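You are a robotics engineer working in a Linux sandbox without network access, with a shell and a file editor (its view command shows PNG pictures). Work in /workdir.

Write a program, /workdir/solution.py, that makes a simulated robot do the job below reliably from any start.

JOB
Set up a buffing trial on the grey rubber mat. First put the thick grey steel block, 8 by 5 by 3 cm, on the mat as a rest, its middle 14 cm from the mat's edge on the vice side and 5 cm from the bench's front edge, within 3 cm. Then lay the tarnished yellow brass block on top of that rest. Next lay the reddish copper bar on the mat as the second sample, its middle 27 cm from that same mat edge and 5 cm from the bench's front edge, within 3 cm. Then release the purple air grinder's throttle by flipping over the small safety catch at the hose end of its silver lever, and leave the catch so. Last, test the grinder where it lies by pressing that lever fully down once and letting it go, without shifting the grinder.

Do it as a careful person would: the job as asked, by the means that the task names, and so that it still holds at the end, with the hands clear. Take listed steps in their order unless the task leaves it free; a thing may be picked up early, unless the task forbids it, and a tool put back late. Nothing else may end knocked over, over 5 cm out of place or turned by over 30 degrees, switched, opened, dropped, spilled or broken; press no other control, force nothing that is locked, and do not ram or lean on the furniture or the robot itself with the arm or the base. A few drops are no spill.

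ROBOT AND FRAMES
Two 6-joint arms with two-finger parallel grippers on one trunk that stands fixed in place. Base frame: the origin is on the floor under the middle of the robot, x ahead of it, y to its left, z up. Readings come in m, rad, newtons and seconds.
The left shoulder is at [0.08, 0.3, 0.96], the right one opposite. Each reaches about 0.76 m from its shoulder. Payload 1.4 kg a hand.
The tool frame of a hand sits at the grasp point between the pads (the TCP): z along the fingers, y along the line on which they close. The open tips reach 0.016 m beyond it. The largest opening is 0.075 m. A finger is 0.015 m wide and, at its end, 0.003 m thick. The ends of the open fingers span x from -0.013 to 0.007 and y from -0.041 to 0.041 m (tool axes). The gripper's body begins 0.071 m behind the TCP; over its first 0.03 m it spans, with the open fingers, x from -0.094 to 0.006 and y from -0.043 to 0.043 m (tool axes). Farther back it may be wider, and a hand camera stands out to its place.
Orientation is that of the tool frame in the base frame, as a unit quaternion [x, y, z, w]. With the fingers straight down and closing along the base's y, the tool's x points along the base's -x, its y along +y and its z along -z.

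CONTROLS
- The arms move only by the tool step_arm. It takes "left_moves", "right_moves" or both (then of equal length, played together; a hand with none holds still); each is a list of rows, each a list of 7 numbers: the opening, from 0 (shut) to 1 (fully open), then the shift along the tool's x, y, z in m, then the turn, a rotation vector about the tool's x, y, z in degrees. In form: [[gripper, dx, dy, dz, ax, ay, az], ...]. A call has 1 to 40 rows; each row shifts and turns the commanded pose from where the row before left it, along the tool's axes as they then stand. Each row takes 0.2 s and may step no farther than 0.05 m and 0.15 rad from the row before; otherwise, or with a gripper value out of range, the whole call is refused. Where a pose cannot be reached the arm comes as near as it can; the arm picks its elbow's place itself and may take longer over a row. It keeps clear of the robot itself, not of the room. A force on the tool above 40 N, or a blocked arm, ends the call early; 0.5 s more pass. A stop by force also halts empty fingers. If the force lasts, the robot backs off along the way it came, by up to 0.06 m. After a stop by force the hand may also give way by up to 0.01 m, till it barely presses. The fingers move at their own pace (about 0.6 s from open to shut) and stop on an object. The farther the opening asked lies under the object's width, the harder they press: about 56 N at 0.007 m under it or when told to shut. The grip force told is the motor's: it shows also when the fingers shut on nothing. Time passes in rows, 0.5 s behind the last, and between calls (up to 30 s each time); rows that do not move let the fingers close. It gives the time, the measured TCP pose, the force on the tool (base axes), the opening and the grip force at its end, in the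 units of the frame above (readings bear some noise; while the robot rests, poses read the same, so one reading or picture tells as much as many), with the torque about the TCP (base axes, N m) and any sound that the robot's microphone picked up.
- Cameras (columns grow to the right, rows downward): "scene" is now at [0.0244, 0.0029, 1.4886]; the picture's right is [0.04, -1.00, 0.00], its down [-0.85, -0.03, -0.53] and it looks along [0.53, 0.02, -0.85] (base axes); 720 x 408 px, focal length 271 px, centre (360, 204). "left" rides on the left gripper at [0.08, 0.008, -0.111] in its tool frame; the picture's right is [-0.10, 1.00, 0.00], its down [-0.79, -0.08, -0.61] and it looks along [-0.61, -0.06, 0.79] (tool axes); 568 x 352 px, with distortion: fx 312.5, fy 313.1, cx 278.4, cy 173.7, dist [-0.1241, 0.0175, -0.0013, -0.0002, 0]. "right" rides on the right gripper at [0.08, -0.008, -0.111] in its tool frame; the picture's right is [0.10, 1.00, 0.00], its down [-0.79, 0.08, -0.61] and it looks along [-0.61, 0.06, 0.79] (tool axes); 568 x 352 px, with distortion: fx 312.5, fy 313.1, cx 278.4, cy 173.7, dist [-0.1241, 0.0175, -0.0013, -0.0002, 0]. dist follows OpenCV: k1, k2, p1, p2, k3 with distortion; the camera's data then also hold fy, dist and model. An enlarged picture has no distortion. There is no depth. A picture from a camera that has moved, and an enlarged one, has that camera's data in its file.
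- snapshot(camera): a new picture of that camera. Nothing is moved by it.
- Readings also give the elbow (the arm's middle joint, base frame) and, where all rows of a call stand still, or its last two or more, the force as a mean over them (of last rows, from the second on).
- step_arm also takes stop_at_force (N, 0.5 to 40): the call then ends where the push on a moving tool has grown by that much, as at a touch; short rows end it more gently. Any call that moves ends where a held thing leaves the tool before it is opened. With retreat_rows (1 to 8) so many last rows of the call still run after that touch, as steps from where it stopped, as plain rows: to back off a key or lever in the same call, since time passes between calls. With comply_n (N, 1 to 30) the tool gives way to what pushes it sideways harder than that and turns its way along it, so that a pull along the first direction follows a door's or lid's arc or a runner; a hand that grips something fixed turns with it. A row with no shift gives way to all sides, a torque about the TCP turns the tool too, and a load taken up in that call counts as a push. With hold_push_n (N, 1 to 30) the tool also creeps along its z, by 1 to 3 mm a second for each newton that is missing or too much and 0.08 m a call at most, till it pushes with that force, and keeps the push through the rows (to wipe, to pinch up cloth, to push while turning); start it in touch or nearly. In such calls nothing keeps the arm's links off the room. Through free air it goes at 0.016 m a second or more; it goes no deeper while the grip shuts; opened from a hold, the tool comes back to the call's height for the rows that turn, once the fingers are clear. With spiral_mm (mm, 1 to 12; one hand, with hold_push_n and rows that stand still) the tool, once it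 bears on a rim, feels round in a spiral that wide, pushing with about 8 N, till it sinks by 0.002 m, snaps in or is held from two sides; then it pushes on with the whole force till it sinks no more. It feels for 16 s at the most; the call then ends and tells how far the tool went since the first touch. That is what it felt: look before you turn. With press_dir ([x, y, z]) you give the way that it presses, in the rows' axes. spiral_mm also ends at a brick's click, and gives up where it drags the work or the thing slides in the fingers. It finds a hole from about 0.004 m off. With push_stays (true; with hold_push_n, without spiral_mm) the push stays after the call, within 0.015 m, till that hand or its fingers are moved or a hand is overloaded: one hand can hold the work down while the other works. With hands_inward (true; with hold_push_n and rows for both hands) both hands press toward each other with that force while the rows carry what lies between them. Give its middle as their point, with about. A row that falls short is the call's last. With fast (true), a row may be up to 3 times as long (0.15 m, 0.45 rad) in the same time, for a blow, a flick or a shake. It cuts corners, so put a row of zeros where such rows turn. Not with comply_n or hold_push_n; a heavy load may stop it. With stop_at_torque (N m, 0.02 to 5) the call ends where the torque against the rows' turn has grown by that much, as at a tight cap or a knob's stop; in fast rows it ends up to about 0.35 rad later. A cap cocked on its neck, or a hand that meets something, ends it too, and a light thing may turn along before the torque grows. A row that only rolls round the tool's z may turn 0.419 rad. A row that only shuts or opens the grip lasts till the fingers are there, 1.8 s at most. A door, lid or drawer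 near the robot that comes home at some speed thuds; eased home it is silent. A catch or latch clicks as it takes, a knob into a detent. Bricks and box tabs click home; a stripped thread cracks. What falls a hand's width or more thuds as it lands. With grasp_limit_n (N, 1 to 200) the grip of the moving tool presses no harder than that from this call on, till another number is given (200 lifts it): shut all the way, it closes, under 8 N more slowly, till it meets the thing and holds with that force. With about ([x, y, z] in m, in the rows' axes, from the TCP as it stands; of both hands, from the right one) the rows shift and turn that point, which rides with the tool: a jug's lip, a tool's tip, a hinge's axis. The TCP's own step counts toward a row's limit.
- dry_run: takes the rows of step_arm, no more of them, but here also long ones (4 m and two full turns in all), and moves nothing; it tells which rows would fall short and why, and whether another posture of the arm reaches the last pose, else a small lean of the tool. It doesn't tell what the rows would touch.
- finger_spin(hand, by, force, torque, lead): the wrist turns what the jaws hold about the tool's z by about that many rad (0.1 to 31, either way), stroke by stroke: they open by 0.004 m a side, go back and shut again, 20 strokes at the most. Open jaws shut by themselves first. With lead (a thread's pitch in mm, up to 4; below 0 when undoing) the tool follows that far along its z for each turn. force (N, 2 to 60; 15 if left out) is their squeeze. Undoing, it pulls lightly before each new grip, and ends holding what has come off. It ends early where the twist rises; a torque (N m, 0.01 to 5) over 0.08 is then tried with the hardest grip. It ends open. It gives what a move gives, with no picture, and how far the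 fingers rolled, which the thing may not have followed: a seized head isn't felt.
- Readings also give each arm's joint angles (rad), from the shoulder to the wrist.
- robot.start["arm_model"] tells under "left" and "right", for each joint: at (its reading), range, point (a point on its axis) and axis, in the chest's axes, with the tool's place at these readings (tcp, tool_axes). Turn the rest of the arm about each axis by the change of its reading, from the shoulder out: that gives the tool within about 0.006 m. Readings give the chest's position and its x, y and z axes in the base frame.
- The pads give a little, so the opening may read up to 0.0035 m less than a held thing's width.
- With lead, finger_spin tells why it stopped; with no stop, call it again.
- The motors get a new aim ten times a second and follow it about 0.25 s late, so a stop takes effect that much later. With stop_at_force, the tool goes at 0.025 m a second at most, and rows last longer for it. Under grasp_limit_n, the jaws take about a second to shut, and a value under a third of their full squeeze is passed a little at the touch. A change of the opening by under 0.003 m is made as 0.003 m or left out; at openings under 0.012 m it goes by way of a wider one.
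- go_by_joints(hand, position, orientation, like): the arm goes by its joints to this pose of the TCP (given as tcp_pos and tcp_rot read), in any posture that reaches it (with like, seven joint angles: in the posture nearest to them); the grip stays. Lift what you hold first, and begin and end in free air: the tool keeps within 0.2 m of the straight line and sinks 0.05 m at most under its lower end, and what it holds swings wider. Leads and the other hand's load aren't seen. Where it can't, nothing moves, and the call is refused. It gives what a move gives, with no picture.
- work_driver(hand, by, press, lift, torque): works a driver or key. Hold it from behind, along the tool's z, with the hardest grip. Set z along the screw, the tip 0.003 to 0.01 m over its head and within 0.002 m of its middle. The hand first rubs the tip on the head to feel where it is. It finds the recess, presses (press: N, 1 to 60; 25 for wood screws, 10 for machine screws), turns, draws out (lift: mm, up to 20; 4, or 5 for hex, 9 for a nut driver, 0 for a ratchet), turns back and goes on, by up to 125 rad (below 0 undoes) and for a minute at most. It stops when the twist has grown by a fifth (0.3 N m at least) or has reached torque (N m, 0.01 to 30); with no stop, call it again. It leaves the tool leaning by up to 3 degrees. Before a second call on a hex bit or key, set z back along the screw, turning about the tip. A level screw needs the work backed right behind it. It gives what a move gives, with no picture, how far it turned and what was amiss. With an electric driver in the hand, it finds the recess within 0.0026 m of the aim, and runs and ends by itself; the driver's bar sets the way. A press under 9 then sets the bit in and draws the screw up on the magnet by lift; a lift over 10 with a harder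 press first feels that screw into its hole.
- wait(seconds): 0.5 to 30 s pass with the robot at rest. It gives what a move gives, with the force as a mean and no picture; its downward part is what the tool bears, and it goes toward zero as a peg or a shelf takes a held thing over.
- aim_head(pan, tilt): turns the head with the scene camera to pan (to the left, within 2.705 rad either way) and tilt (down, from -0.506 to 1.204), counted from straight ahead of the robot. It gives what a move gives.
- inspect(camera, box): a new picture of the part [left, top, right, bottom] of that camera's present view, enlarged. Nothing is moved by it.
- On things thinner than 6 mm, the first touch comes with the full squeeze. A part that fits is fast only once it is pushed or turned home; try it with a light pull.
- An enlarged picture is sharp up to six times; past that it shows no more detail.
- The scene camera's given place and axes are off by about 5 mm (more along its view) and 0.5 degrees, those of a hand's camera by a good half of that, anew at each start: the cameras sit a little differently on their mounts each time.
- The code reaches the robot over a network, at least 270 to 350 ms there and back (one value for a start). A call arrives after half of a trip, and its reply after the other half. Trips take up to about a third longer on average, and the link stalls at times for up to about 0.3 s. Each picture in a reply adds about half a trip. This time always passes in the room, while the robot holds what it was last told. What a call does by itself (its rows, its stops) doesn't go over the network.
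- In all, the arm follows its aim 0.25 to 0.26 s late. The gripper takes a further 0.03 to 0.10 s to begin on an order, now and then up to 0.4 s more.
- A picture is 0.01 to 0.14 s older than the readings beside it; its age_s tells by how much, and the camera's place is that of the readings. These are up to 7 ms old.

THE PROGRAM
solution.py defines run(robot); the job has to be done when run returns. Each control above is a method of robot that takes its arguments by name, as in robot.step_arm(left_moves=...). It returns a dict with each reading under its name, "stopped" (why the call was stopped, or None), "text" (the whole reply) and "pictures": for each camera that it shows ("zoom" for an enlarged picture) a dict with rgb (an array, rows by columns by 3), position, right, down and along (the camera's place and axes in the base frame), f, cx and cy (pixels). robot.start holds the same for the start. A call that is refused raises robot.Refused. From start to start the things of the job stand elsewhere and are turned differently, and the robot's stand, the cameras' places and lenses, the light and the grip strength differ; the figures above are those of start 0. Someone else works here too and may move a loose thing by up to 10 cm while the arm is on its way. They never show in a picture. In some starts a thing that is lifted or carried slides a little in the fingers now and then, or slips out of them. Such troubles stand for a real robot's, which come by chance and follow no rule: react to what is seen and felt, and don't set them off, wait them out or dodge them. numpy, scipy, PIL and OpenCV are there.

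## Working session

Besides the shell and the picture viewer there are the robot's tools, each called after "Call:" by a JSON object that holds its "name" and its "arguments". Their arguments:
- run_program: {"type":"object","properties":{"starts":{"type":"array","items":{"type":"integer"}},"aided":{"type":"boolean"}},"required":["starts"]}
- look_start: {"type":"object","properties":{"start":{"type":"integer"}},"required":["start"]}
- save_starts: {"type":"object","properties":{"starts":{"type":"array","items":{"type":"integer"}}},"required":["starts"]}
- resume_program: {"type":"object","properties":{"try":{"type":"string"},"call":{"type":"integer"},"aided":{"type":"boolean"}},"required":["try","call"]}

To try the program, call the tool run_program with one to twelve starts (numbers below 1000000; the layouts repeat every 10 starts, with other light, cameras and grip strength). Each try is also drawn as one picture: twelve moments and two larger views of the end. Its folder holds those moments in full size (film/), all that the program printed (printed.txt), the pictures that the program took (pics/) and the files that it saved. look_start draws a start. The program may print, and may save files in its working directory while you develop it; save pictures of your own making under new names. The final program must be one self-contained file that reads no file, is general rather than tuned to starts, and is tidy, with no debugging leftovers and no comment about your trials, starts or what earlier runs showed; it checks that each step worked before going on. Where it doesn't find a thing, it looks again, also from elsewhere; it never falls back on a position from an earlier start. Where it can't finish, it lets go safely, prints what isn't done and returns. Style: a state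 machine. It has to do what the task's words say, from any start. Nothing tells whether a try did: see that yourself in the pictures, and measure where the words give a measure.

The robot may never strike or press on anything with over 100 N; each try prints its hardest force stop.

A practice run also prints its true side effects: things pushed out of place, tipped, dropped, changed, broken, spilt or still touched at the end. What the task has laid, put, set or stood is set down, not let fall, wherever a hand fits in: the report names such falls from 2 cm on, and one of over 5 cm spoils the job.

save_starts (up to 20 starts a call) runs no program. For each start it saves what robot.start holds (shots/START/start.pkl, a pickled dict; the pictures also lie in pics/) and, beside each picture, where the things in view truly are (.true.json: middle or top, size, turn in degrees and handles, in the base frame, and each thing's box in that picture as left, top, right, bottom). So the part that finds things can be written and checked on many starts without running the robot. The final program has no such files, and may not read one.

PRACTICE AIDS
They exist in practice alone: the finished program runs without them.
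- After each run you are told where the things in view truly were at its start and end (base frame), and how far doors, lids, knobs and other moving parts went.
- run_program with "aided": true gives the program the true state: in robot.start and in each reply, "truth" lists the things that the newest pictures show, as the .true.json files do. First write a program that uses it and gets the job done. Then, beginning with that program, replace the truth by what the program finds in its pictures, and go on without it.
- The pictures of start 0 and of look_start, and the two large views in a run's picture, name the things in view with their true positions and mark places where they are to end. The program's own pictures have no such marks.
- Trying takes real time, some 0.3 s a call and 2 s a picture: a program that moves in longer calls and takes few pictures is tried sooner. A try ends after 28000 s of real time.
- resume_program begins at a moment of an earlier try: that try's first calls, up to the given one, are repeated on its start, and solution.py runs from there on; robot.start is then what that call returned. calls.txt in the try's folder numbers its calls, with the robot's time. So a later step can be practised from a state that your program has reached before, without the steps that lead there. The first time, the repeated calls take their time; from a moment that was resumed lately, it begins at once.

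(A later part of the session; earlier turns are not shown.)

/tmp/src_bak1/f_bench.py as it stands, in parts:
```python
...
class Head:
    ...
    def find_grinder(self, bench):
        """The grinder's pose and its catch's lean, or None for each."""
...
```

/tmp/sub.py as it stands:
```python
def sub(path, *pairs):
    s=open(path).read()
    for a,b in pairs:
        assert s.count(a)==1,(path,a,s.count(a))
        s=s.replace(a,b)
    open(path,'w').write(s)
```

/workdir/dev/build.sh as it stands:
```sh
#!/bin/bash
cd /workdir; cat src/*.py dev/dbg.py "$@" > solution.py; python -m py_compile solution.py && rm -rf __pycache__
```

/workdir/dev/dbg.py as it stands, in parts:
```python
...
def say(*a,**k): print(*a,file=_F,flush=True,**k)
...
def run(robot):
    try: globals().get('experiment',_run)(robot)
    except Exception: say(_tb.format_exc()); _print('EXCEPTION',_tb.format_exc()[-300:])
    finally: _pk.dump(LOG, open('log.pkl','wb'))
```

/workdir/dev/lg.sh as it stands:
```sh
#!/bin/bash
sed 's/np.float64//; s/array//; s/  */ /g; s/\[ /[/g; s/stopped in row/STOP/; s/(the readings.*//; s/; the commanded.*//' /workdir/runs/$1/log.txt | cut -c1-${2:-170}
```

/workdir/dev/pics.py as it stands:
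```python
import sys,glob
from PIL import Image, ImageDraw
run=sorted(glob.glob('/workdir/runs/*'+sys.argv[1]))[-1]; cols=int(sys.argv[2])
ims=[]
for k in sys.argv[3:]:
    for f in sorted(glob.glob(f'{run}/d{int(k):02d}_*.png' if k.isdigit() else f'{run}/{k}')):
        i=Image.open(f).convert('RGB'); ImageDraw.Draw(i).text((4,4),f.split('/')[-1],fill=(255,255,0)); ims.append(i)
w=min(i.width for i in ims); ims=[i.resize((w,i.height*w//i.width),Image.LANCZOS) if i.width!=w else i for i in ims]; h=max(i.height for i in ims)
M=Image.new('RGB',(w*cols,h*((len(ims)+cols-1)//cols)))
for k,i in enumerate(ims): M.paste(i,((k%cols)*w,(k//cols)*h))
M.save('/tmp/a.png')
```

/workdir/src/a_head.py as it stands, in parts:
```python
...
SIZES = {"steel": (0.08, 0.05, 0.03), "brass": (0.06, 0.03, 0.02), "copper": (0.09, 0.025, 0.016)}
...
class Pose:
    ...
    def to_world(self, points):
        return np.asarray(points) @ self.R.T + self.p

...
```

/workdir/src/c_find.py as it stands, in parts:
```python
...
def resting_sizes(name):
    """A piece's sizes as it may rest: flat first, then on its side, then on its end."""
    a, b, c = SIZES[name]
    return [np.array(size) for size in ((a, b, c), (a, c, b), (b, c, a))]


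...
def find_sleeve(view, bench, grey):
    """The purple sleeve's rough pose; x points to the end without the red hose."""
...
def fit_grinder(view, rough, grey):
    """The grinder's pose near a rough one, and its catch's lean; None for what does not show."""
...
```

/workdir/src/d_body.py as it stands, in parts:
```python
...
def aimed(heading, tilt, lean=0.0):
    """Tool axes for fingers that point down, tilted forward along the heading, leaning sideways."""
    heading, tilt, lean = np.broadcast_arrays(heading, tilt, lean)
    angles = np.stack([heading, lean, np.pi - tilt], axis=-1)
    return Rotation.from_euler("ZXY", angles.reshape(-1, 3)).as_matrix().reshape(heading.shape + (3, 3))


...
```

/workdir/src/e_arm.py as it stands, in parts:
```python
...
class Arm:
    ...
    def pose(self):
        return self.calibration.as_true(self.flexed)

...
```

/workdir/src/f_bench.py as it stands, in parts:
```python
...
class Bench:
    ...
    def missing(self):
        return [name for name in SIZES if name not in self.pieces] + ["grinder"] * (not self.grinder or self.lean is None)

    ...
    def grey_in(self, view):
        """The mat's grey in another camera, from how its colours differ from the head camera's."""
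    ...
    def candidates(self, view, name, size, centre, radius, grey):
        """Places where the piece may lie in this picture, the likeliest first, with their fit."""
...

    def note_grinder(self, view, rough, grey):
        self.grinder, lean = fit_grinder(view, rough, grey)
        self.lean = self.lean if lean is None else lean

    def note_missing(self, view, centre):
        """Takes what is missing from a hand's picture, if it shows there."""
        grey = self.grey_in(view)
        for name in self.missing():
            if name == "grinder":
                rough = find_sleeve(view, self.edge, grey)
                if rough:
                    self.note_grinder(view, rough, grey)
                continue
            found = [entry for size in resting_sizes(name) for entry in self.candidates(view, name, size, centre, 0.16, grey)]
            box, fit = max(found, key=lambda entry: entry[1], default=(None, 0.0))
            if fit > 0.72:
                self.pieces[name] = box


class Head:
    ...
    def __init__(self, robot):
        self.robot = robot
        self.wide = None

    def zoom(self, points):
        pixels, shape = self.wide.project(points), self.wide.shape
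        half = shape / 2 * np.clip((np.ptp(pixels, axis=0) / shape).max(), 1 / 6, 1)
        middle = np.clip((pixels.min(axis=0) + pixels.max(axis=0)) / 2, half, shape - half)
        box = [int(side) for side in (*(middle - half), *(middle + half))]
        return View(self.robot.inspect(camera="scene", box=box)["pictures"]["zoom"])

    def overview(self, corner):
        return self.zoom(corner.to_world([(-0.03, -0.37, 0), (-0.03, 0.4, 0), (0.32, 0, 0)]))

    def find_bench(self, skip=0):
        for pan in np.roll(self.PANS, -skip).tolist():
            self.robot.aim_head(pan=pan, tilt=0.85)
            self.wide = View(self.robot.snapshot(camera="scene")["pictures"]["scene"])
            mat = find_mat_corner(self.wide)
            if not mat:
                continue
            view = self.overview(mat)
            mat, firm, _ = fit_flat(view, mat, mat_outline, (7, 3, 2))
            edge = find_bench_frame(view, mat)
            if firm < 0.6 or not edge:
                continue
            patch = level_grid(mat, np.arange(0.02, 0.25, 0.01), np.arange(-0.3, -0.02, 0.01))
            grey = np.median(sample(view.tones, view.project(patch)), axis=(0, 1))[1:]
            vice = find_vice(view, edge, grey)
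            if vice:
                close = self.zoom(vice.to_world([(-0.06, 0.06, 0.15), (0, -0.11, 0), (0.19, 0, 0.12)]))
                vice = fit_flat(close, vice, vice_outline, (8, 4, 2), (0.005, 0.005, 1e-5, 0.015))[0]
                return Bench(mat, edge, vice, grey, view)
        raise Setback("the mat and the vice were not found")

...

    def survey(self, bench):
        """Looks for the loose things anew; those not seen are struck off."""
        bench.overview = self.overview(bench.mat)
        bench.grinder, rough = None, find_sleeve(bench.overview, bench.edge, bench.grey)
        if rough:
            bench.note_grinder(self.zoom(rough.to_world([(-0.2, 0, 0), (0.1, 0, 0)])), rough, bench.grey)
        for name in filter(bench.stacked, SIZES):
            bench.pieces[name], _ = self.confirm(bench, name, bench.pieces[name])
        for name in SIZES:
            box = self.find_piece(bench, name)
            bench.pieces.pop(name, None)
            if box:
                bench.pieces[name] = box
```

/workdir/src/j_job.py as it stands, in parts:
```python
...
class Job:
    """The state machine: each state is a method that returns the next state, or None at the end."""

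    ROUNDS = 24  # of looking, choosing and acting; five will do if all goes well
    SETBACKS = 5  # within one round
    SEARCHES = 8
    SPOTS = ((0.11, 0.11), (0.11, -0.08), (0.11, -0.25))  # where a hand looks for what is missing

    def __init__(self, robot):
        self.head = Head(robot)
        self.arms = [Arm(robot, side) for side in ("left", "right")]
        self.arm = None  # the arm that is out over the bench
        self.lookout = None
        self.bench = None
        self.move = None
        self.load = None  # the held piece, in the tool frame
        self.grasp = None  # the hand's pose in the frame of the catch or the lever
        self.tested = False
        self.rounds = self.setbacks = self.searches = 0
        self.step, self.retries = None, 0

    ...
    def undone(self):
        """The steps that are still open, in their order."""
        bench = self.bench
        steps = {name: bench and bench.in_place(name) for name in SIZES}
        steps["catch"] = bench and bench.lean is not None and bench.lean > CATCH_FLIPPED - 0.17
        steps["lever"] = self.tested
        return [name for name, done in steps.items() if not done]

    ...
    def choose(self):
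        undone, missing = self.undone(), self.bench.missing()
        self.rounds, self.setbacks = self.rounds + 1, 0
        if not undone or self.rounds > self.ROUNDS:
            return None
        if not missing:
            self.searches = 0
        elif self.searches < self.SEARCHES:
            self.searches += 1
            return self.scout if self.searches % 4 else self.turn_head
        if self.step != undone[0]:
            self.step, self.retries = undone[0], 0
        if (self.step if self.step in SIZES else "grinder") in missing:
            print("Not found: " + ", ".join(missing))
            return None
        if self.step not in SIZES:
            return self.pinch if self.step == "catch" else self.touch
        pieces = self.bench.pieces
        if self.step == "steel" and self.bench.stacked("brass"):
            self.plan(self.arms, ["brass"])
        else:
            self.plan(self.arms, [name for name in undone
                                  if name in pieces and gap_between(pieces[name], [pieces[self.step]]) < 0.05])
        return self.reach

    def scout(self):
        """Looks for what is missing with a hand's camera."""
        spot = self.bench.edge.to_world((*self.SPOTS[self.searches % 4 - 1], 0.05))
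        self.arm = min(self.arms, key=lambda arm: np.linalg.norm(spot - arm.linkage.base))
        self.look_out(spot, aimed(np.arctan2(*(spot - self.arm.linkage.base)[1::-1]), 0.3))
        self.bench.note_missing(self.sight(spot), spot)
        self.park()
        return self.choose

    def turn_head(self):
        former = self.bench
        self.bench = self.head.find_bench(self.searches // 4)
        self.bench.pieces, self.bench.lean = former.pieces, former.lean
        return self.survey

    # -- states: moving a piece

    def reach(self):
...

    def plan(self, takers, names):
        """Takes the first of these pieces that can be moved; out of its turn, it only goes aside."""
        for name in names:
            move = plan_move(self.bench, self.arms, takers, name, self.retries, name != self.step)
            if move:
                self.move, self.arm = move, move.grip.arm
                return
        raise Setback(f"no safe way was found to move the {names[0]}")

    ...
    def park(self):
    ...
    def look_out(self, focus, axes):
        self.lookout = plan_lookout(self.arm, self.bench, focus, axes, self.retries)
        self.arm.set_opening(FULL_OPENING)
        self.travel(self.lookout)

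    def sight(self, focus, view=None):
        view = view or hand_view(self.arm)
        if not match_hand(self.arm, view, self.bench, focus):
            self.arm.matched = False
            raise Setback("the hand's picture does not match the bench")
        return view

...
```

```bash
cd /workdir; grep -h "PRINT" runs/0{2,3,4}*/log.txt | sed 's/[0-9.]\+/N/g' | sort | uniq -c | sort -rn | head -30 | cut -c1-200; grep -l "not in the hand\|slipped\|left the" runs/*/log.txt; grep -h "^LOAD" runs/0{39,41,42}*/log.txt | sed 's/  */ /g' | cut -c10- | awk '{printf "%s | ",$0}' | cut -c1-2500
```

```text
     26 PRINT All doneN
     12 PRINT pinch: the grinder is no longer where it was
      8 PRINT reach: the steel is no longer where it was
      7 PRINT search: the steel is not to be seen
      6 PRINT press: the left arm was stopped in row N (left hand): the arm was blocked (hand on something outside); the commanded pose is now the measured one
      6 PRINT clear: no clear way was found for the left hand
      5 PRINT reach: the brass is no longer where it was
      5 PRINT choose: no safe way was found to move the steel
      5 PRINT choose: no safe way was found to move the copper
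      4 PRINT choose: no safe way was found to move the brass
      3 PRINT reach: the hand's picture does not match the bench
      3 PRINT lay: the left hand met something
      3 PRINT carry: the steel is no longer where it was
      3 PRINT Not done: steel, brass, copper, catch, lever
      3 PRINT Not done: catch, lever
      3 PRINT Not done: brass, copper, catch, lever
      2 PRINT press: the left hand does not get where it is sent
      2 PRINT pinch: the hand's picture does not match the bench
      2 PRINT grip: the right arm was stopped in row N (right hand): the arm was blocked; the commanded pose is now the measured one
      2 PRINT clear: the left arm cannot reach that far
      2 PRINT Not done: lever
      1 PRINT touch: the left arm cannot reach that far
      1 PRINT press: the right arm was stopped in row N (right hand): the force on the tool passed its limit at N N (the readings are from after the stop); the commanded pose is now the measured one
      1 PRINT press: the hand was stopped on the lever
      1 PRINT lay: the left arm was stopped on its way
      1 PRINT grip: the left arm was stopped on its way
      1 PRINT grip: the copper is not in the hand
      1 PRINT carry: the left arm was stopped on its way
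      1 PRINT carry: the left arm was stopped in row N (left hand): the held thing left the tool; the commanded pose is now the measured one
      1 PRINT Not done: steel, brass, lever
runs/016_start2/log.txt
runs/031_start44/log.txt
runs/039_start58/log.txt
[-0.1 2.9 1.4] [ 0. 0.2 -0. ] 0.65 | [-0.4 3.6 2.7] [ 0. -3. 0.] 0.99 | [ 2.4 -3.1 -4.3] [ 0. -0.1 0. ] 0.96 | [ 0.5 -3.2 2.1] [ 0. -1.9 0. ] 0.85 | [ 0.4 -0.9 3.9] [0. 0.1 0. ] 0.98 | [ 0.4 -0.3 -1.2] [ 0. -0.6 0. ] 0.9 | [-2. -5.6 -2.2] [0. 1.5 0. ] 0.99 | [ 2.3 -0.3 1.4] [-0. 0.1 0. ] 0.93 | [-2.1 0.3 1.1] [-0. -1.8 0. ] 0.98 | [-0.2 1.5 -0.3] [ 0. -0.1 0. ] 0.76 | [-0.1 -0.2 -0.2] [ 0. 2.6 -0. ] 0.99 | [-0.5 3.6 -1.7] [0. 0. 0.] 0.94 | [ 0.9 -2.6 0.4] [ 0. -0.4 0. ] 0.87 | [-2.9 -0.6 -0.4] [-0. -2.2 0. ] 0.98 | [ 2.7 -4.5 -3.7] [0. 2.1 0. ] 0.98 | [-1.4 1.5 0.9] [0. 0.4 0. ] 0.88 | [-1.5 0.8 -0.8] [ 0. 4.1 -0. ] 0.99 | [-2.3 -1.6 3.2] [ 0. -8. 0.] 0.94 | [-1.1 -2.5 -3.9] [0. 2.7 0. ] 0.99 | [-0.7 -1.5 -4.5] [-0. 5.8 -0. ] 0.99 | [ 0.7 -0. -3. ] [ 0. -6.4 0. ] 0.98 | [-2.8 -0.9 -4.3] [0. 6.2 0. ] 0.99 | [-2.5 -0.5 1.4] [ 0. -0.9 0. ] 0.93 | [ 0.4 3.3 -2.6] [ 0. -0.9 0. ] 0.85 | [ 3. -1.8 -4.3] [0. 2.4 0. ] 0.99 | [ 0.9 1. -3.5] [ 0. -1.1 0. ] 0.9 | [-0. -1.6 -1.3] [0. 1.3 0. ] 0.98 | [-1.5 1.2 1.1] [ 0. -0.4 0. ] 0.86 | [-0.6 -1.3 -3.2] [ 0. -1.3 -0. ] 0.99 | [ 0.6 -4.4 -3.3] [ 0. -1.2 0. ] 0.97 | [-0.6 -2. -0.2] [0. 0.3 0. ] 0.94 | [-1. -0.2 0.7] [0. 1. 0.] 0.99 | [5.3 2.7 2.5] [0. 6.5 0. ] 0.94 | [-3.9 -3.3 1.1] [ 0. -0.9 0. ] 0.98 | [-0.8 0.5 6. ] [-0. -1.3 -0. ] 0.71 | [-1.5 2.2 1.4] [ 0. 1.1 -0. ] 0.98 | [-1.3 0.8 3.5] [ 0. -4.5 0. ] 0.97 | [ 1.8 -0.2 1.2] [ 0. -0.7 0. ] 0.96 | [-0.1 -4.6 -1. ] [ 0. -0.3 0. ] 0.95 | [-3. -0.5 0. ] [0. 0.5 0. ] 0.99 | [-0.5 -4.5 -1.7] [-0. -0. -0.] 0.99 | [-3.8 -0.8 -1.4] [0.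 1. 0.] 0.97 | [-0.4 -1.9 -1.7] [0. 0.3 0. ] 0.94 | [ 1.8 -1.2 -0.6] [ 0. -0.4 0. ] 0.92 | [-2.8 -1.3 1.1] [-0. -0.8 0. ] 0.98 | [-1.4 2.6 -1.7] [0. 3.2 0. ] 0.99 | [-1.5 -1. -2.1] [ 0. -0. 0.] 0.9 | [-4.2 -4.4 1.6] [ 0. -0.5 0. ] 0.99 | 
```

```bash
cd /workdir; dev/lg.sh 031_start44 200 | grep -B7 -A16 "held thing left" | grep -v confirm | cut -c1-220 | head -40
```

```text
 t264.6 l close_in<approach n7 p[526.3 330. 928.9] lag[0. -0. 1.][-0.3 -0.1 0.1] w52.7 T[544. 318. 888.]
 t266.6 l close_in<approach n5 p[534.3 328.7 906.5] lag[-0.9 0.2 -0.3][-0.4 0.2 -0.1] w52.8 T[544. 318. 888.]
 t267.8 l close_in<approach n2 p[534.6 328.7 906.1] lag[-4.4 1. 5.4][-0.1 0.6 -0. ] w52.7 T[544. 318. 888.]
 t269.2 l close_in<settle n2 p[534.8 328. 905.8] lag[-7. 0.9 9.6][0.4 0.8 0.3] w52.7 T[544. 318. 888.]
 t270.6 l close_in<settle n2 p[534.8 329.3 905.5] lag[-9.7 2.3 13.6][0.8 1.1 0.6] w52.7 T[544. 318. 888.]
 t271.9 l set_opening<grip n1 p[537.7 325.5 904.8] lag[-6.8 -1.5 12.9][-0.6 0.7 0.4] w24.8 T[547. 314. 888.]
 t275.3 l lift<grip n13 p[536.9 327.1 932.3] lag[-0.9 -0.8 2.6][-0.4 0.1 0.2] w24.8 T[546. 315. 914.]
 t277.7 l follow<travel n12 p[522.4 278. 951. ] lag[54. 123.5 -16.5][-0.8 -2.6 -39. ] w0.0 STOP 4 (left hand): the held thing left the tool
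PRINT carry: the left arm was STOP 4 (left hand): the held thing left the tool
 t278.9 l relax<recover n2 p[522.4 278. 951. ] lag[0. 0. 0.][0.1 0. 0. ] w0.0 T[539. 300. 888.]
 t280.4 l set_opening<let_go n1 p[522.4 278.4 951. ] lag[0. 0.4 0. ][0. 0. 0.] w46.2 T[539. 300. 888.]
 t282.4 l follow<park n6 p[502.1 277. 1006.5] lag[-0.2 0.4 -2.3][0. 0.6 -0.2] w46.2 T[539. 300. 888.]
 t287.5 l follow<travel n16 p[185.7 497.8 1062.9] lag[0.1 0.3 -0.6][-0. -0.3 0.1] w46.2 T[539. 300. 888.]
```

```bash
cd /workdir; cat > /tmp/e1.py <<'E'
def experiment(robot):
    job=_T['job']=Job(robot); job.ROUNDS=30
    plan=[['copper','brass'],['steel','grinder']]
    ch=job.choose
    st=dict(hide=None,n=0)
    def choose():
        b=job.bench
        if st['hide'] is None or not b.missing() or job.searches>=4:
            if st['hide']:
                say('RESULT searches',job.searches,'missing',b.missing(),*[f"{n} {(b.pieces[n].pose.p-st['was'][n].pose.p)*1000}" for n in b.pieces],b.grinder and (b.grinder.p-st['g'].p)*1000,b.lean)
                if job.searches<4: job.searches=4; st['hide']=['x']; st['again']=1; b.pieces.pop('copper',None); return job.turn_head
            if not plan: return None
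            st['hide']=plan.pop(0); st['was']=dict(b.pieces); st['g']=b.grinder; job.searches=0
            for n in st['hide']:
                if n=='grinder': b.grinder=None; b.lean=None
                else: b.pieces.pop(n)
        return ch()
    job.choose=choose
    job.run()
E
dev/build.sh dev/trace.py /tmp/e1.py
```

```text
(no output)
```

Call:
{"name": "run_program", "arguments": {"starts": [5,0]}}

```text
start 5: the program ran to its end; ended at 117 s after 66 calls; force stops 0; side effects: none; picture: runs/043_start5/film.png
truly, at the start (base frame, m): rough steel block middle [0.54, 0.121, 0.895], turned -142.0 degrees; rubber bench mat top [0.575, -0.26, 0.888], turned -90.0 degrees; tarnished brass block middle [0.645, 0.107, 0.89], turned -25.0 degrees; tarnished copper bar middle [0.578, 0.218, 0.888], turned 0.0 degrees; throttle safety catch middle [0.643, -0.137, 0.948], turned to -0.0 degrees (shut 0.0, open 65.0); throttle lever middle [0.651, -0.099, 0.942], turned to -0.0 degrees (shut 0.0, open 10.0); vice handle middle [0.374, 0.338, 0.933], turned to -39.4 degrees (shut 0.0, open 360.0); vice tommy bar middle [0.371, 0.38, 0.882], slid to -0.0 (shut 0.0, open 0.132); lamp power switch middle [0.479, -0.1, 0.767], turned to 14.0 degrees (shut -14.0, open 14.0); air hose coupler middle [0.63, -0.197, 0.908], turned -12.0 degrees; coupler locking sleeve middle [0.634, -0.176, 0.908], slid to -0.0 (shut 0.0, open 0.005); vice jaw middle [0.468, 0.338, 0.955], slid to -0.0004 (shut -0.036, open 0.07); aluminium workpiece middle [0.48, 0.335, 1.023], turned -90.0 degrees; rubber bench mat middle [0.731, -0.344, 0.884], turned -91.0 degrees; air die grinder middle [0.652, -0.093, 0.912], turned -12.0 degrees; grinder spindle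 middle [0.681, 0.036, 0.909], turned to 0.0 degrees (shut 0.0, open 360.0)
truly, at the end (base frame, m): rough steel block middle [0.54, 0.121, 0.895], turned -142.0 degrees; rubber bench mat top [0.575, -0.26, 0.888], turned -90.0 degrees; tarnished brass block middle [0.645, 0.107, 0.89], turned -25.0 degrees; tarnished copper bar middle [0.578, 0.218, 0.888], turned 0.0 degrees; throttle safety catch middle [0.643, -0.137, 0.948], turned to -0.0 degrees (shut 0.0, open 65.0); throttle lever middle [0.651, -0.099, 0.942], turned to -0.0 degrees (shut 0.0, open 10.0); vice handle middle [0.374, 0.338, 0.933], turned to -39.4 degrees (shut 0.0, open 360.0); vice tommy bar middle [0.371, 0.38, 0.882], slid to -0.0 (shut 0.0, open 0.132); aluminium workpiece middle [0.48, 0.335, 1.023], turned -90.0 degrees; vice jaw middle [0.468, 0.338, 0.955], slid to -0.0004 (shut -0.036, open 0.07)
truly, parts that move: throttle safety catch turns from 0 (shut) to 65 (open) degrees: -0 at the start, -0 to -0 on the way, -0 at the end; throttle lever turns from 0 (shut) to 10 (open) degrees: -0 at the start, -0 to -0 on the way, -0 at the end; vice handle turns from 0 (shut) to 360 (open) degrees: -39.4 at the start, -39.4 to -39.4 on the way, -39.4 at the end; vice tommy bar slides from 0 (shut) to 132 (open) mm: -0 at the start, -0 to -0 on the way, -0 at the end; lamp power switch turns from -14 (shut) to 14 (open) degrees: 14 at the start, 14 to 14 on the way, 14 at the end; coupler locking sleeve slides from 0 (shut) to 5 (open) mm: -0 at the start, -0 to -0 on the way, -0 at the end; vice jaw slides from -36 (shut) to 70 (open) mm: -0.4 at the start, -0.4 to -0.4 on the way, -0.4 at the end; grinder spindle turns from 0 (shut) to 360 (open) degrees: 0 at the start, 0 to 0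 on the way, 0 at the end
Not done: steel, brass, copper, catch, lever

start 0: the program ran to its end; ended at 107 s after 63 calls; force stops 0; side effects: none; picture: runs/043_start0/film.png
truly, at the start (base frame, m): rough steel block middle [0.453, 0.228, 0.895], turned -55.0 degrees; rubber bench mat top [0.475, -0.16, 0.888], turned -90.0 degrees; tarnished brass block middle [0.605, 0.217, 0.89], turned 121.0 degrees; tarnished copper bar middle [0.508, 0.307, 0.888], turned 0.0 degrees; throttle lever middle [0.551, 0.001, 0.942], turned to -0.0 degrees (shut 0.0, open 10.0); vice handle middle [0.274, 0.438, 0.933], turned to -39.4 degrees (shut 0.0, open 360.0); vice jaw middle [0.368, 0.438, 0.955], slid to -0.0004 (shut -0.036, open 0.07); vice tommy bar middle [0.271, 0.48, 0.882], slid to -0.0 (shut 0.0, open 0.132); air hose coupler middle [0.53, -0.097, 0.908], turned -12.0 degrees; fine buffing disc middle [0.585, 0.157, 0.909], turned -12.0 degrees; grinder spindle middle [0.581, 0.136, 0.909], turned to 0.0 degrees (shut 0.0, open 360.0); coupler locking sleeve middle [0.534, -0.076, 0.908], slid to -0.0 (shut 0.0, open 0.005); rubber bench mat middle [0.631, -0.244, 0.884], turned -91.0 degrees; lamp power switch middle [0.379, 0.0, 0.767], turned to 14.0 degrees (shut -14.0, open 14.0); air die grinder middle [0.552, 0.007, 0.912], turned -12.0 degrees; stainless rag can middle [0.7, 0.34, 0.971], turned -90.0 degrees
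truly, at the end (base frame, m): rough steel block middle [0.453, 0.228, 0.895], turned -55.0 degrees; rubber bench mat top [0.475, -0.16, 0.888], turned -90.0 degrees; tarnished brass block middle [0.605, 0.217, 0.89], turned 121.0 degrees; tarnished copper bar middle [0.508, 0.307, 0.888], turned 0.0 degrees; throttle lever middle [0.551, 0.001, 0.942], turned to -0.0 degrees (shut 0.0, open 10.0); vice handle middle [0.274, 0.438, 0.933], turned to -39.4 degrees (shut 0.0, open 360.0); vice tommy bar middle [0.271, 0.48, 0.882], slid to -0.0 (shut 0.0, open 0.132); aluminium workpiece middle [0.38, 0.435, 1.023], turned -90.0 degrees; vice jaw middle [0.368, 0.438, 0.955], slid to -0.0004 (shut -0.036, open 0.07)
truly, parts that move: throttle lever turns from 0 (shut) to 10 (open) degrees: -0 at the start, -0 to -0 on the way, -0 at the end; vice handle turns from 0 (shut) to 360 (open) degrees: -39.4 at the start, -39.4 to -39.4 on the way, -39.4 at the end; vice jaw slides from -36 (shut) to 70 (open) mm: -0.4 at the start, -0.4 to -0.4 on the way, -0.4 at the end; vice tommy bar slides from 0 (shut) to 132 (open) mm: -0 at the start, -0 to -0 on the way, -0 at the end; grinder spindle turns from 0 (shut) to 360 (open) degrees: 0 at the start, 0 to 0 on the way, 0 at the end; coupler locking sleeve slides from 0 (shut) to 5 (open) mm: -0 at the start, -0 to -0 on the way, -0 at the end; lamp power switch turns from -14 (shut) to 14 (open) degrees: 14 at the start, 14 to 14 on the way, 14 at the end; throttle safety catch turns from 0 (shut) to 65 (open) degrees: -0 at the start, -0 to -0 on the way, -0 at the end
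Not done: steel, brass, copper, catch, lever
```

```bash
cd /workdir; for k in 5 0; do dev/lg.sh 043_start$k 210 | grep -v "^ t\|confirm\|MOUNT"; done
```

```text
SURVEY d03 22s edge [500. 21.4 880. ] 0.9 vice [0.2 322.2 -0. ] grinder (([159.1, -91.7, 29. ]), '78 roll 0 lean -10') steel[41.1 105.9 15. ]40 brass[146.8 91.8 10. ]-25 copper[79. 203.3 8. ]0
MATCH d04 True firm 0.93 err [-4.5 6.2 -2.4][1.2 -0.7 0.5] step 8.0 1.5 seen 0.62
MATCH d05 True firm 0.92 err [-0.7 1.1 -4.1][-1.8 2.1 0.8] step 4.3 2.8 seen 0.43
RESULT searches 2 missing [] steel [0. 0. 0.] brass [1.1 -0.3 -0. ] copper [-28.4 -55. 30. ] [0. 0. 0.] -0.17453292519943295
SURVEY d06 12s edge [498.2 22.3 880. ] 0.6 vice [0.8 324.3 -0. ] grinder (([159.3, -90.9, 29. ]), '79 roll 0 lean -8') steel[41.1 105.9 15. ]40 brass[146.5 92.2 10. ]-25 copper[78.4 203.2 8. ]0
RESULT searches 4 missing [] steel [-1.4 0.7 0. ] brass [-1.7 0.7 -0. ] copper [-1.6 0.4 0. ] [-2. 1. -0.] -0.13962634015954636
MATCH d07 True firm 0.98 err [-5. 9.2 -1.4][1. -0.2 -0.4] step 3.3 1.0 seen 0.52
RESULT searches 1 missing [] brass [0. 0. 0.] copper [0. 0. 0.] steel [108. -96.8 14. ] [-4.2 1.9 -0. ] 1.064650843716541
SURVEY d08 15s edge [498.2 22.3 880. ] 0.6 vice [0.7 324.2 -0. ] grinder (([159.3, -90.9, 29. ]), '79 roll 0 lean -8') steel[143.4 -2.5 33. ]73 brass[146.4 92.2 10. ]-25 copper[78.2 203.2 8. ]0
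RESULT searches 4 missing [] steel [103.6 -107.3 18. ] brass [-0.1 0. -0. ] copper [-0.1 -0. -0. ] [0. 0. 0.] -0.13962634015954636
PRINT Not done: steel, brass, copper, catch, lever
SURVEY d03 23s edge [383.4 108.6 880. ] -0.7 vice [5.7 315.1 -0. ] grinder (([156.5, -87.1, 29. ]), '77 roll -1 lean -12') steel[52.5 111.6 15. ]-55 brass[200.8 101.9 10. ]-60 copper[105.1 190. 8. ]-0
MATCH d04 True firm 0.92 err [-7.1 -3.7 -13.3][-1.5 3.2 -0.5] step 15.5 3.5 seen 0.62
RESULT searches 1 missing [] steel [0. 0. 0.] brass [-4.9 -2.6 0. ] copper [-5. -4.9 0. ] [0. 0. 0.] -0.20943951023931956
SURVEY d05 12s edge [382.8 111.2 880. ] -0.5 vice [7.4 314. -0. ] grinder (([156.2, -87.9, 29. ]), '77 roll -1 lean -16') steel[53.1 111.7 15. ]-55 brass[201.7 101.2 10. ]-60 copper[106.3 190. 8. ]-0
RESULT searches 4 missing [] steel [-0.4 2.9 0. ] brass [-0. 2.5 -0. ] copper [-0. 2.9 0. ] [-0.7 2.4 0. ] -0.2792526803190927
MATCH d06 True firm 0.90 err [-16.8 -7. -3.5][1.3 2.1 0.3] step 14.8 3.1 seen 0.55
RESULT searches 1 missing [] brass [0. 0. 0.] copper [0. 0. 0.] steel [123.8 -130.9 8. ] [-4.2 -2.4 0. ] 0.6108652381980153
SURVEY d07 23s edge [382.4 111.3 880. ] -0.8 vice [0.3 313.1 -0. ] grinder (([157. , -87.3, 29. ]), '77 roll -1 lean -16') steel[52.9 111.8 15. ]-55 brass[201.7 102. 10. ]-60 copper[105.8 190.4 8. ]-0
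RESULT searches 4 missing [] steel [-0. -0. -0.] brass [0.1 0. 0. ] copper [0.1 0. 0. ] [0. -0. -0.] -0.2792526803190927
PRINT Not done: steel, brass, copper, catch, lever
```

```bash
cd /workdir; python dev/pics.py 043_start5 2 4 5; sed -n '/^def find_sleeve/,$p' src/c_find.py | head -110
```

```text
def find_sleeve(view, bench, grey):
    """The purple sleeve's rough pose; x points to the end without the red hose."""
    xs, ys = np.arange(0.0, 0.45, 0.001), np.arange(-0.6, 0.3, 0.001)
    grid = level_grid(bench.moved((AXIS_Z - BENCH_Z) * UP), xs, ys)
    pixels = view.project(grid)
    tones = sample(view.tones, pixels)
    purple = (tones[..., 1] - grey[0] > 0.1) & (tones[..., 2] - grey[1] < -0.07) & view.shows(pixels)
    labels, count = ndimage.label(ndimage.binary_opening(ndimage.binary_closing(purple, iterations=4), iterations=4))
    if not count:
        return None
    points = grid[labels == 1 + np.argmax(np.bincount(labels.ravel())[1:])]
    if not 1500 < len(points) < 8000:
        return None
    axis = np.linalg.svd(points - points.mean(axis=0), full_matrices=False)[2][0]
    reds = []
    for sign in (1, -1):
        frame = Pose(points.mean(axis=0), yawed(np.arctan2(sign * axis[1], sign * axis[0])))
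        behind = level_grid(frame, np.arange(-0.26, -0.15, 0.002), np.arange(-0.05, 0.05, 0.002))
        tones = sample(view.tones, view.project(behind))
        reds.append((((tones[..., 1] - grey[0] > 0.5) & (tones[..., 2] - grey[1] < 0.25)).mean(), sign, frame))
    return max(reds)[2]


def fit_grinder(view, rough, grey):
    """The grinder's pose near a rough one, and its catch's lean; None for what does not show."""
    fits = [fit_flat(view, Pose(rough.p, yawed(rough.yaw + swing)), grinder_outline, (12, 8, 4, 2))
            for swing in np.linspace(-0.24, 0.24, 9)]
    pose, firm, seen = max(fits, key=lambda fit: fit[1])
    if firm < 0.7 or seen < 0.5:
        return None, None
    pose = find_roll(view, pose, grey)
    return pose, find_lean(view, pose)


def vice_boxes(vice):
    """The vice, in a frame on the bench under the middle of its base plate's front edge."""
    return [span_box(vice, *bounds) for bounds in (
        ((0.0, 0.125), (-0.09, 0.09), (0.0, 0.021)),
        ((0.035, 0.07), (-0.083, 0.083), (0.0, 0.032)),
        ((0.0, 0.173), (-0.047, 0.047), (0.0, 0.116)),
        ((-0.066, 0.03), (-0.067, 0.067), (0.07, 0.154)),
        ((0.03, 0.075), (-0.06, 0.06), (0.07, 0.14)),
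        ((-0.045, 0.005), (-0.025, 0.025), (0.1, 0.163)),
        ((-0.115, -0.04), (-0.066, 0.066), (-0.02, 0.135)),
        ((-0.15, -0.1), (-0.03, 0.09), (-0.05, 0.075)))]


def grinder_boxes(grinder):
    """Body, lever, catch, spindle, disc and the first stretch of the hose."""
    return [span_box(grinder, *bounds) for bounds in (
        ((-0.082, 0.078), (-0.02, 0.02), (-0.02, 0.02)),
        ((-0.077, 0.03), (-0.008, 0.008), (0.02, 0.043)),
        ((-0.07, -0.04), (-0.006, 0.006), (0.02, 0.052)),
        ((0.078, 0.12), (-0.01, 0.01), (-0.01, 0.01)),
        ((0.12, 0.14), (-0.026, 0.026), (-0.026, 0.026)),
        ((-0.33, -0.082), (-0.012, 0.012), (-0.02, 0.011)))]


def vice_outline(_):
    lines = [[(0.005, -0.104, 0.005), (0.18, -0.104, 0.005)], [(0.184, -0.1, 0.005), (0.184, -0.06, 0.005)],
             [(0.08, -0.0455, 0.114), (0.168, -0.0455, 0.114)], [(0.08, 0.0455, 0.114), (0.168, 0.0455, 0.114)],
             [(0.171, -0.04, 0.114), (0.171, 0.04, 0.114)], [(-0.062, -0.06, 0.143), (-0.062, 0.06, 0.143)]]
    return np.array(lines), np.ones(len(lines))


def find_vice(view, bench, grey):
    """Slides the vice's outline along the bench's front edge to where its blue and its edges show."""
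    lines, weights = vice_outline(None)
    paint = np.array([(x, y, z) for x, z in ((-0.085, 0.115), (-0.1, 0.09)) for y in np.linspace(-0.045, 0.045, 7)]
                     + [(x, -0.047, z) for x in (0.09, 0.12, 0.15) for z in (0.05, 0.07, 0.09)])
    best = (0.0, None)
    for x, y in itertools.product(np.arange(-0.012, 0.013, 0.003), np.arange(0.15, 0.7, 0.002)):
        vice = bench.moved(bench.R @ (x, y, 0))
        blue = likeness(sample(view.tones, view.project(vice.to_world(paint))), "blue", grey).mean()
        if blue > 0.15:
            firm, seen = edge_support(view, vice.to_world(lines), weights)
            best = max(best, (firm * seen * (0.5 + blue), vice), key=lambda entry: entry[0])
    return best[1] if best[0] > 0.3 else None
```

View /tmp/a.png

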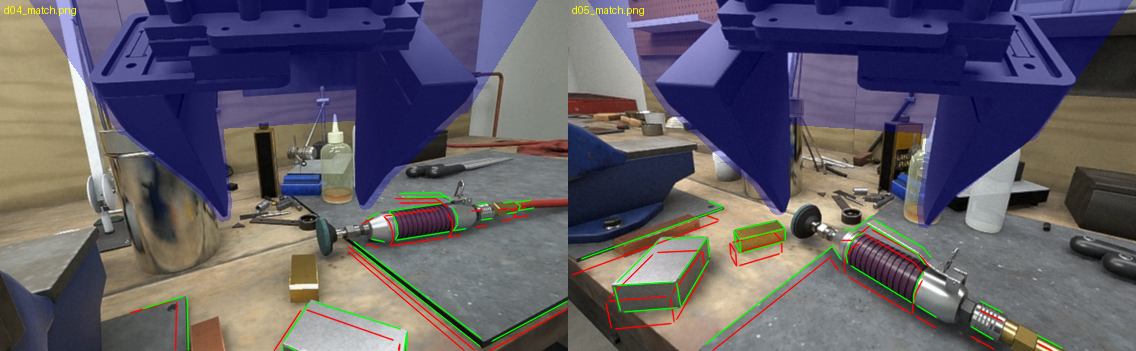

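```bash
cd /workdir; PYTHONPATH=/tmp python - <<'E'
from sub import sub
sub('src/f_bench.py',
('''    def note_grinder(self, view, rough, grey):
        self.grinder, lean = fit_grinder(view, rough, grey)
        self.lean = self.lean if lean is None else lean

    def note_missing(self, view, centre):
        """Takes what is missing from a hand's picture, if it shows there."""
        grey = self.grey_in(view)
        for name in self.missing():
            if name == "grinder":
                rough = find_sleeve(view, self.edge, grey)
                if rough:
                    self.note_grinder(view, rough, grey)
                continue
            found = [entry for size in resting_sizes(name) for entry in self.candidates(view, name, size, centre, 0.16, grey)]
            box, fit = max(found, key=lambda entry: entry[1], default=(None, 0.0))
            if fit > 0.72:
                self.pieces[name] = box
''','''    def note_missing(self, view, centre):
        """Takes the missing pieces from a hand's picture, if they show clearly near the centre."""
        grey = self.grey_in(view)
        for name in sorted(SIZES.keys() - self.pieces.keys()):
            found = [(box, fit) for size in resting_sizes(name) for box, fit in self.candidates(view, name, size, centre, 0.15, grey)
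                     if fit > 0.78 and np.linalg.norm(box.pose.p - centre) < 0.16]
            if found:
                self.pieces[name] = max(found, key=lambda entry: entry[1])[0]
'''),
('''    def survey(self, bench):
        """Looks for the loose things anew; those not seen are struck off."""
        bench.overview = self.overview(bench.mat)
        bench.grinder, rough = None, find_sleeve(bench.overview, bench.edge, bench.grey)
        if rough:
            bench.note_grinder(self.zoom(rough.to_world([(-0.2, 0, 0), (0.1, 0, 0)])), rough, bench.grey)
''','''    def find_grinder(self, bench, view):
        """A close look at the grinder and its catch, where this picture shows them roughly."""
        bench.grinder, rough = None, find_sleeve(view, bench.edge, bench.grey_in(view))
        if rough:
            bench.grinder, lean = fit_grinder(self.zoom(rough.to_world([(-0.2, 0, 0), (0.1, 0, 0)])), rough, bench.grey)
            bench.lean = bench.lean if lean is None else lean

    def survey(self, bench):
        """Looks for the loose things anew; those not seen are struck off."""
        bench.overview = self.overview(bench.mat)
        self.find_grinder(bench, bench.overview)
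'''))
sub('src/j_job.py',
('''    ROUNDS = 24  #''','''    ROUNDS = 30  #'''),
('''    SEARCHES = 8
    SPOTS = ((0.11, 0.11), (0.11, -0.08), (0.11, -0.25))  # where a hand looks for what is missing
''','''    SPOTS = (0.18, 0.03, -0.12, -0.27)  # along the bench, where a hand looks for what is missing
'''),
('''        self.rounds = self.setbacks = self.searches = 0
''','''        self.searches = self.search_order()
        self.rounds = self.setbacks = 0
'''),
('''        if not missing:
            self.searches = 0
        elif self.searches < self.SEARCHES:
            self.searches += 1
            return self.scout if self.searches % 4 else self.turn_head
''','''        if not missing:
            self.searches = self.search_order()
        elif self.searches:
            return self.searches.pop(0)
'''),
('''    def scout(self):
        """Looks for what is missing with a hand's camera."""
        spot = self.bench.edge.to_world((*self.SPOTS[self.searches % 4 - 1], 0.05))
        self.arm = min(self.arms, key=lambda arm: np.linalg.norm(spot - arm.linkage.base))
        self.look_out(spot, aimed(np.arctan2(*(spot - self.arm.linkage.base)[1::-1]), 0.3))
        self.bench.note_missing(self.sight(spot), spot)
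        self.park()
        return self.choose

    def turn_head(self):
        former = self.bench
        self.bench = self.head.find_bench(self.searches // 4)
''','''    def scout(self):
        """Looks for what is missing with a hand's camera, at another spot each time."""
        spot = self.bench.edge.to_world((0.06, next(self.spots), 0.05))
        self.arm = min(self.arms, key=lambda arm: np.linalg.norm(spot - arm.linkage.base))
        self.look_out(spot, aimed(np.arctan2(*(spot - self.arm.linkage.base)[1::-1]), 0.3))
        view = self.sight(spot)
        self.park()
        if "grinder" in self.bench.missing():
            self.head.find_grinder(self.bench, view)
        if self.bench.grinder:
            self.bench.note_missing(view, spot)
        return self.choose

    def turn_head(self):
        former = self.bench
        self.bench = self.head.find_bench()
'''),
('''    def plan(self, takers, names):''','''    def search_order(self):
        return [self.turn_head] + [self.scout] * len(self.SPOTS) + [self.turn_head]

    def plan(self, takers, names):'''),
('''        self.lookout = None
''','''        self.spots = itertools.cycle(self.SPOTS)
        self.lookout = None
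'''))
sub('src/f_bench.py',
('''        self.wide = None
''','''        self.pans = itertools.cycle(self.PANS)
        self.wide = None
'''),
('''    def find_bench(self, skip=0):
        for pan in np.roll(self.PANS, -skip).tolist():
''','''    def find_bench(self):
        """Turns the head on from where it last was, until it sees the mat and the vice."""
        for pan in itertools.islice(self.pans, len(self.PANS)):
'''))
E
sed -n '/^def find_mat_corner/,/^def find_sleeve/p' src/c_find.py | head -5; grep -n "find_bench" src/*.py
```

```text
def find_mat_corner(view):
    """The mat's front corner on the vice side: wood beside grey, and a dark drop before both."""
    step, best = 0.004, (0.0, None)
    xs, ys = np.arange(0.2, 1.1, step), np.arange(-0.8, 0.8, step)
    for yaw in np.radians(np.arange(-30, 31, 1.5)):
src/c_find.py:93:def find_bench_frame(view, mat):
src/f_bench.py:161:    def find_bench(self):
src/f_bench.py:171:            edge = find_bench_frame(view, mat)
src/j_job.py:58:        self.bench = self.bench or self.head.find_bench()
src/j_job.py:101:        self.bench = self.head.find_bench()
```

```bash
cd /workdir; PYTHONPATH=/tmp python - <<'E'
from sub import sub
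sub('src/j_job.py',
('''        if not missing:
            self.searches = self.search_order()
        elif self.searches:
            return self.searches.pop(0)
        if self.step != undone[0]:
            self.step, self.retries = undone[0], 0
        if (self.step if self.step in SIZES else "grinder") in missing:
''','''        if self.step != undone[0] or not missing:
            self.searches = [self.turn_head] + [self.scout] * len(self.SPOTS) + [self.turn_head]
        if self.step != undone[0]:
            self.step, self.retries = undone[0], 0
        if missing and self.searches:
            return self.searches.pop(0)
        if self.step in missing or "grinder" in missing:
'''),
('''        self.searches = self.search_order()
''','''        self.searches = []  # the states still to be tried if something is missing
'''),
('''    def search_order(self):
        return [self.turn_head] + [self.scout] * len(self.SPOTS) + [self.turn_head]

''',''))
E
cat > /tmp/e1.py <<'E'
def experiment(robot):
    job=_T['job']=Job(robot); job.ROUNDS=30
    plan=[['copper','brass'],['steel'],['grinder']]
    ch=job.choose
    st=dict(hide=None,n=0)
    def choose():
        b=job.bench
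        if st['hide'] is None or not b.missing() or len(job.searches)<=1:
            if st['hide']:
                say('RESULT left',len(job.searches),'missing',b.missing(),*[f"{n} {(b.pieces[n].pose.p-st['was'][n].pose.p)*1000}" for n in b.pieces],b.grinder and (b.grinder.p-st['g'].p)*1000,b.lean)
                b.pieces=dict(st['was']); b.grinder=st['g']
            if not plan: return None
            st['hide']=plan.pop(0); st['was']=dict(b.pieces); st['g']=b.grinder; job.searches=[job.scout]*4+[job.turn_head]; job.step='steel'; job.spots=itertools.cycle(job.SPOTS)
            for n in st['hide']:
                if n=='grinder': b.grinder=None; b.lean=None
                else: b.pieces.pop(n)
        return ch()
    job.choose=choose
    job.run()
E
dev/build.sh dev/trace.py /tmp/e1.py
```

```text
(no output)
```

Call:
{"name": "run_program", "arguments": {"starts": [5,0], "aided": true}}

```text
start 5: the program ran to its end; ended at 131 s after 59 calls; force stops 0; side effects: none; picture: runs/044_start5/film.png
truly, at the start (base frame, m): rough steel block middle [0.54, 0.121, 0.895], turned -142.0 degrees; rubber bench mat top [0.575, -0.26, 0.888], turned -90.0 degrees; tarnished brass block middle [0.645, 0.107, 0.89], turned -25.0 degrees; tarnished copper bar middle [0.578, 0.218, 0.888], turned 0.0 degrees; throttle safety catch middle [0.643, -0.137, 0.948], turned to -0.0 degrees (shut 0.0, open 65.0); throttle lever middle [0.651, -0.099, 0.942], turned to -0.0 degrees (shut 0.0, open 10.0); vice handle middle [0.374, 0.338, 0.933], turned to -39.4 degrees (shut 0.0, open 360.0); vice tommy bar middle [0.371, 0.38, 0.882], slid to -0.0 (shut 0.0, open 0.132); lamp power switch middle [0.479, -0.1, 0.767], turned to 14.0 degrees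 (shut -14.0, open 14.0); air hose coupler middle [0.63, -0.197, 0.908], turned -12.0 degrees; coupler locking sleeve middle [0.634, -0.176, 0.908], slid to -0.0 (shut 0.0, open 0.005); vice jaw middle [0.468, 0.338, 0.955], slid to -0.0004 (shut -0.036, open 0.07); aluminium workpiece middle [0.48, 0.335, 1.023], turned -90.0 degrees; rubber bench mat middle [0.731, -0.344, 0.884], turned -91.0 degrees; air die grinder middle [0.652, -0.093, 0.912], turned -12.0 degrees; grinder spindle middle [0.681, 0.036, 0.909], turned to 0.0 degrees (shut 0.0, open 360.0)
truly, at the end (base frame, m): rough steel block middle [0.54, 0.121, 0.895], turned -142.0 degrees; rubber bench mat top [0.575, -0.26, 0.888], turned -90.0 degrees; tarnished brass block middle [0.645, 0.107, 0.89], turned -25.0 degrees; tarnished copper bar middle [0.578, 0.218, 0.888], turned 0.0 degrees; throttle safety catch middle [0.643, -0.137, 0.948], turned to -0.0 degrees (shut 0.0, open 65.0); throttle lever middle [0.651, -0.099, 0.942], turned to -0.0 degrees (shut 0.0, open 10.0); vice handle middle [0.374, 0.338, 0.933], turned to -39.4 degrees (shut 0.0, open 360.0); vice tommy bar middle [0.371, 0.38, 0.882], slid to -0.0 (shut 0.0, open 0.132); aluminium workpiece middle [0.48, 0.335, 1.023], turned -90.0 degrees; vice jaw middle [0.468, 0.338, 0.955], slid to -0.0004 (shut -0.036, open 0.07)
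truly, parts that move: throttle safety catch turns from 0 (shut) to 65 (open) degrees: -0 at the start, -0 to -0 on the way, -0 at the end; throttle lever turns from 0 (shut) to 10 (open) degrees: -0 at the start, -0 to -0 on the way, -0 at the end; vice handle turns from 0 (shut) to 360 (open) degrees: -39.4 at the start, -39.4 to -39.4 on the way, -39.4 at the end; vice tommy bar slides from 0 (shut) to 132 (open) mm: -0 at the start, -0 to -0 on the way, -0 at the end; lamp power switch turns from -14 (shut) to 14 (open) degrees: 14 at the start, 14 to 14 on the way, 14 at the end; coupler locking sleeve slides from 0 (shut) to 5 (open) mm: -0 at the start, -0 to -0 on the way, -0 at the end; vice jaw slides from -36 (shut) to 70 (open) mm: -0.4 at the start, -0.4 to -0.4 on the way, -0.4 at the end; grinder spindle turns from 0 (shut) to 360 (open) degrees: 0 at the start, 0 to 0 on the way, 0 at the end
Not done: steel, brass, copper, catch, lever

start 0: the program ran to its end; ended at 130 s after 59 calls; force stops 0; side effects: none; picture: runs/044_start0/film.png
truly, at the start (base frame, m): rough steel block middle [0.453, 0.228, 0.895], turned -55.0 degrees; rubber bench mat top [0.475, -0.16, 0.888], turned -90.0 degrees; tarnished brass block middle [0.605, 0.217, 0.89], turned 121.0 degrees; tarnished copper bar middle [0.508, 0.307, 0.888], turned 0.0 degrees; throttle lever middle [0.551, 0.001, 0.942], turned to -0.0 degrees (shut 0.0, open 10.0); vice handle middle [0.274, 0.438, 0.933], turned to -39.4 degrees (shut 0.0, open 360.0); vice jaw middle [0.368, 0.438, 0.955], slid to -0.0004 (shut -0.036, open 0.07); vice tommy bar middle [0.271, 0.48, 0.882], slid to -0.0 (shut 0.0, open 0.132); air hose coupler middle [0.53, -0.097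, 0.908], turned -12.0 degrees; fine buffing disc middle [0.585, 0.157, 0.909], turned -12.0 degrees; grinder spindle middle [0.581, 0.136, 0.909], turned to 0.0 degrees (shut 0.0, open 360.0); coupler locking sleeve middle [0.534, -0.076, 0.908], slid to -0.0 (shut 0.0, open 0.005); rubber bench mat middle [0.631, -0.244, 0.884], turned -91.0 degrees; lamp power switch middle [0.379, 0.0, 0.767], turned to 14.0 degrees (shut -14.0, open 14.0); air die grinder middle [0.552, 0.007, 0.912], turned -12.0 degrees; stainless rag can middle [0.7, 0.34, 0.971], turned -90.0 degrees
truly, at the end (base frame, m): rough steel block middle [0.453, 0.228, 0.895], turned -55.0 degrees; rubber bench mat top [0.475, -0.16, 0.888], turned -90.0 degrees; tarnished brass block middle [0.605, 0.217, 0.89], turned 121.0 degrees; tarnished copper bar middle [0.508, 0.307, 0.888], turned 0.0 degrees; throttle safety catch middle [0.543, -0.037, 0.948], turned to -0.0 degrees (shut 0.0, open 65.0); throttle lever middle [0.551, 0.001, 0.942], turned to -0.0 degrees (shut 0.0, open 10.0); vice handle middle [0.274, 0.438, 0.933], turned to -39.4 degrees (shut 0.0, open 360.0); vice tommy bar middle [0.271, 0.48, 0.882], slid to -0.0 (shut 0.0, open 0.132); aluminium workpiece middle [0.38, 0.435, 1.023], turned -90.0 degrees; vice jaw middle [0.368, 0.438, 0.955], slid to -0.0004 (shut -0.036, open 0.07)
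truly, parts that move: throttle lever turns from 0 (shut) to 10 (open) degrees: -0 at the start, -0 to -0 on the way, -0 at the end; vice handle turns from 0 (shut) to 360 (open) degrees: -39.4 at the start, -39.4 to -39.4 on the way, -39.4 at the end; vice jaw slides from -36 (shut) to 70 (open) mm: -0.4 at the start, -0.4 to -0.4 on the way, -0.4 at the end; vice tommy bar slides from 0 (shut) to 132 (open) mm: -0 at the start, -0 to -0 on the way, -0 at the end; grinder spindle turns from 0 (shut) to 360 (open) degrees: 0 at the start, 0 to 0 on the way, 0 at the end; coupler locking sleeve slides from 0 (shut) to 5 (open) mm: -0 at the start, -0 to -0 on the way, -0 at the end; lamp power switch turns from -14 (shut) to 14 (open) degrees: 14 at the start, 14 to 14 on the way, 14 at the end; throttle safety catch turns from 0 (shut) to 65 (open) degrees: -0 at the start, -0 to -0 on the way, -0 at the end
Not done: steel, brass, copper, catch, lever
```

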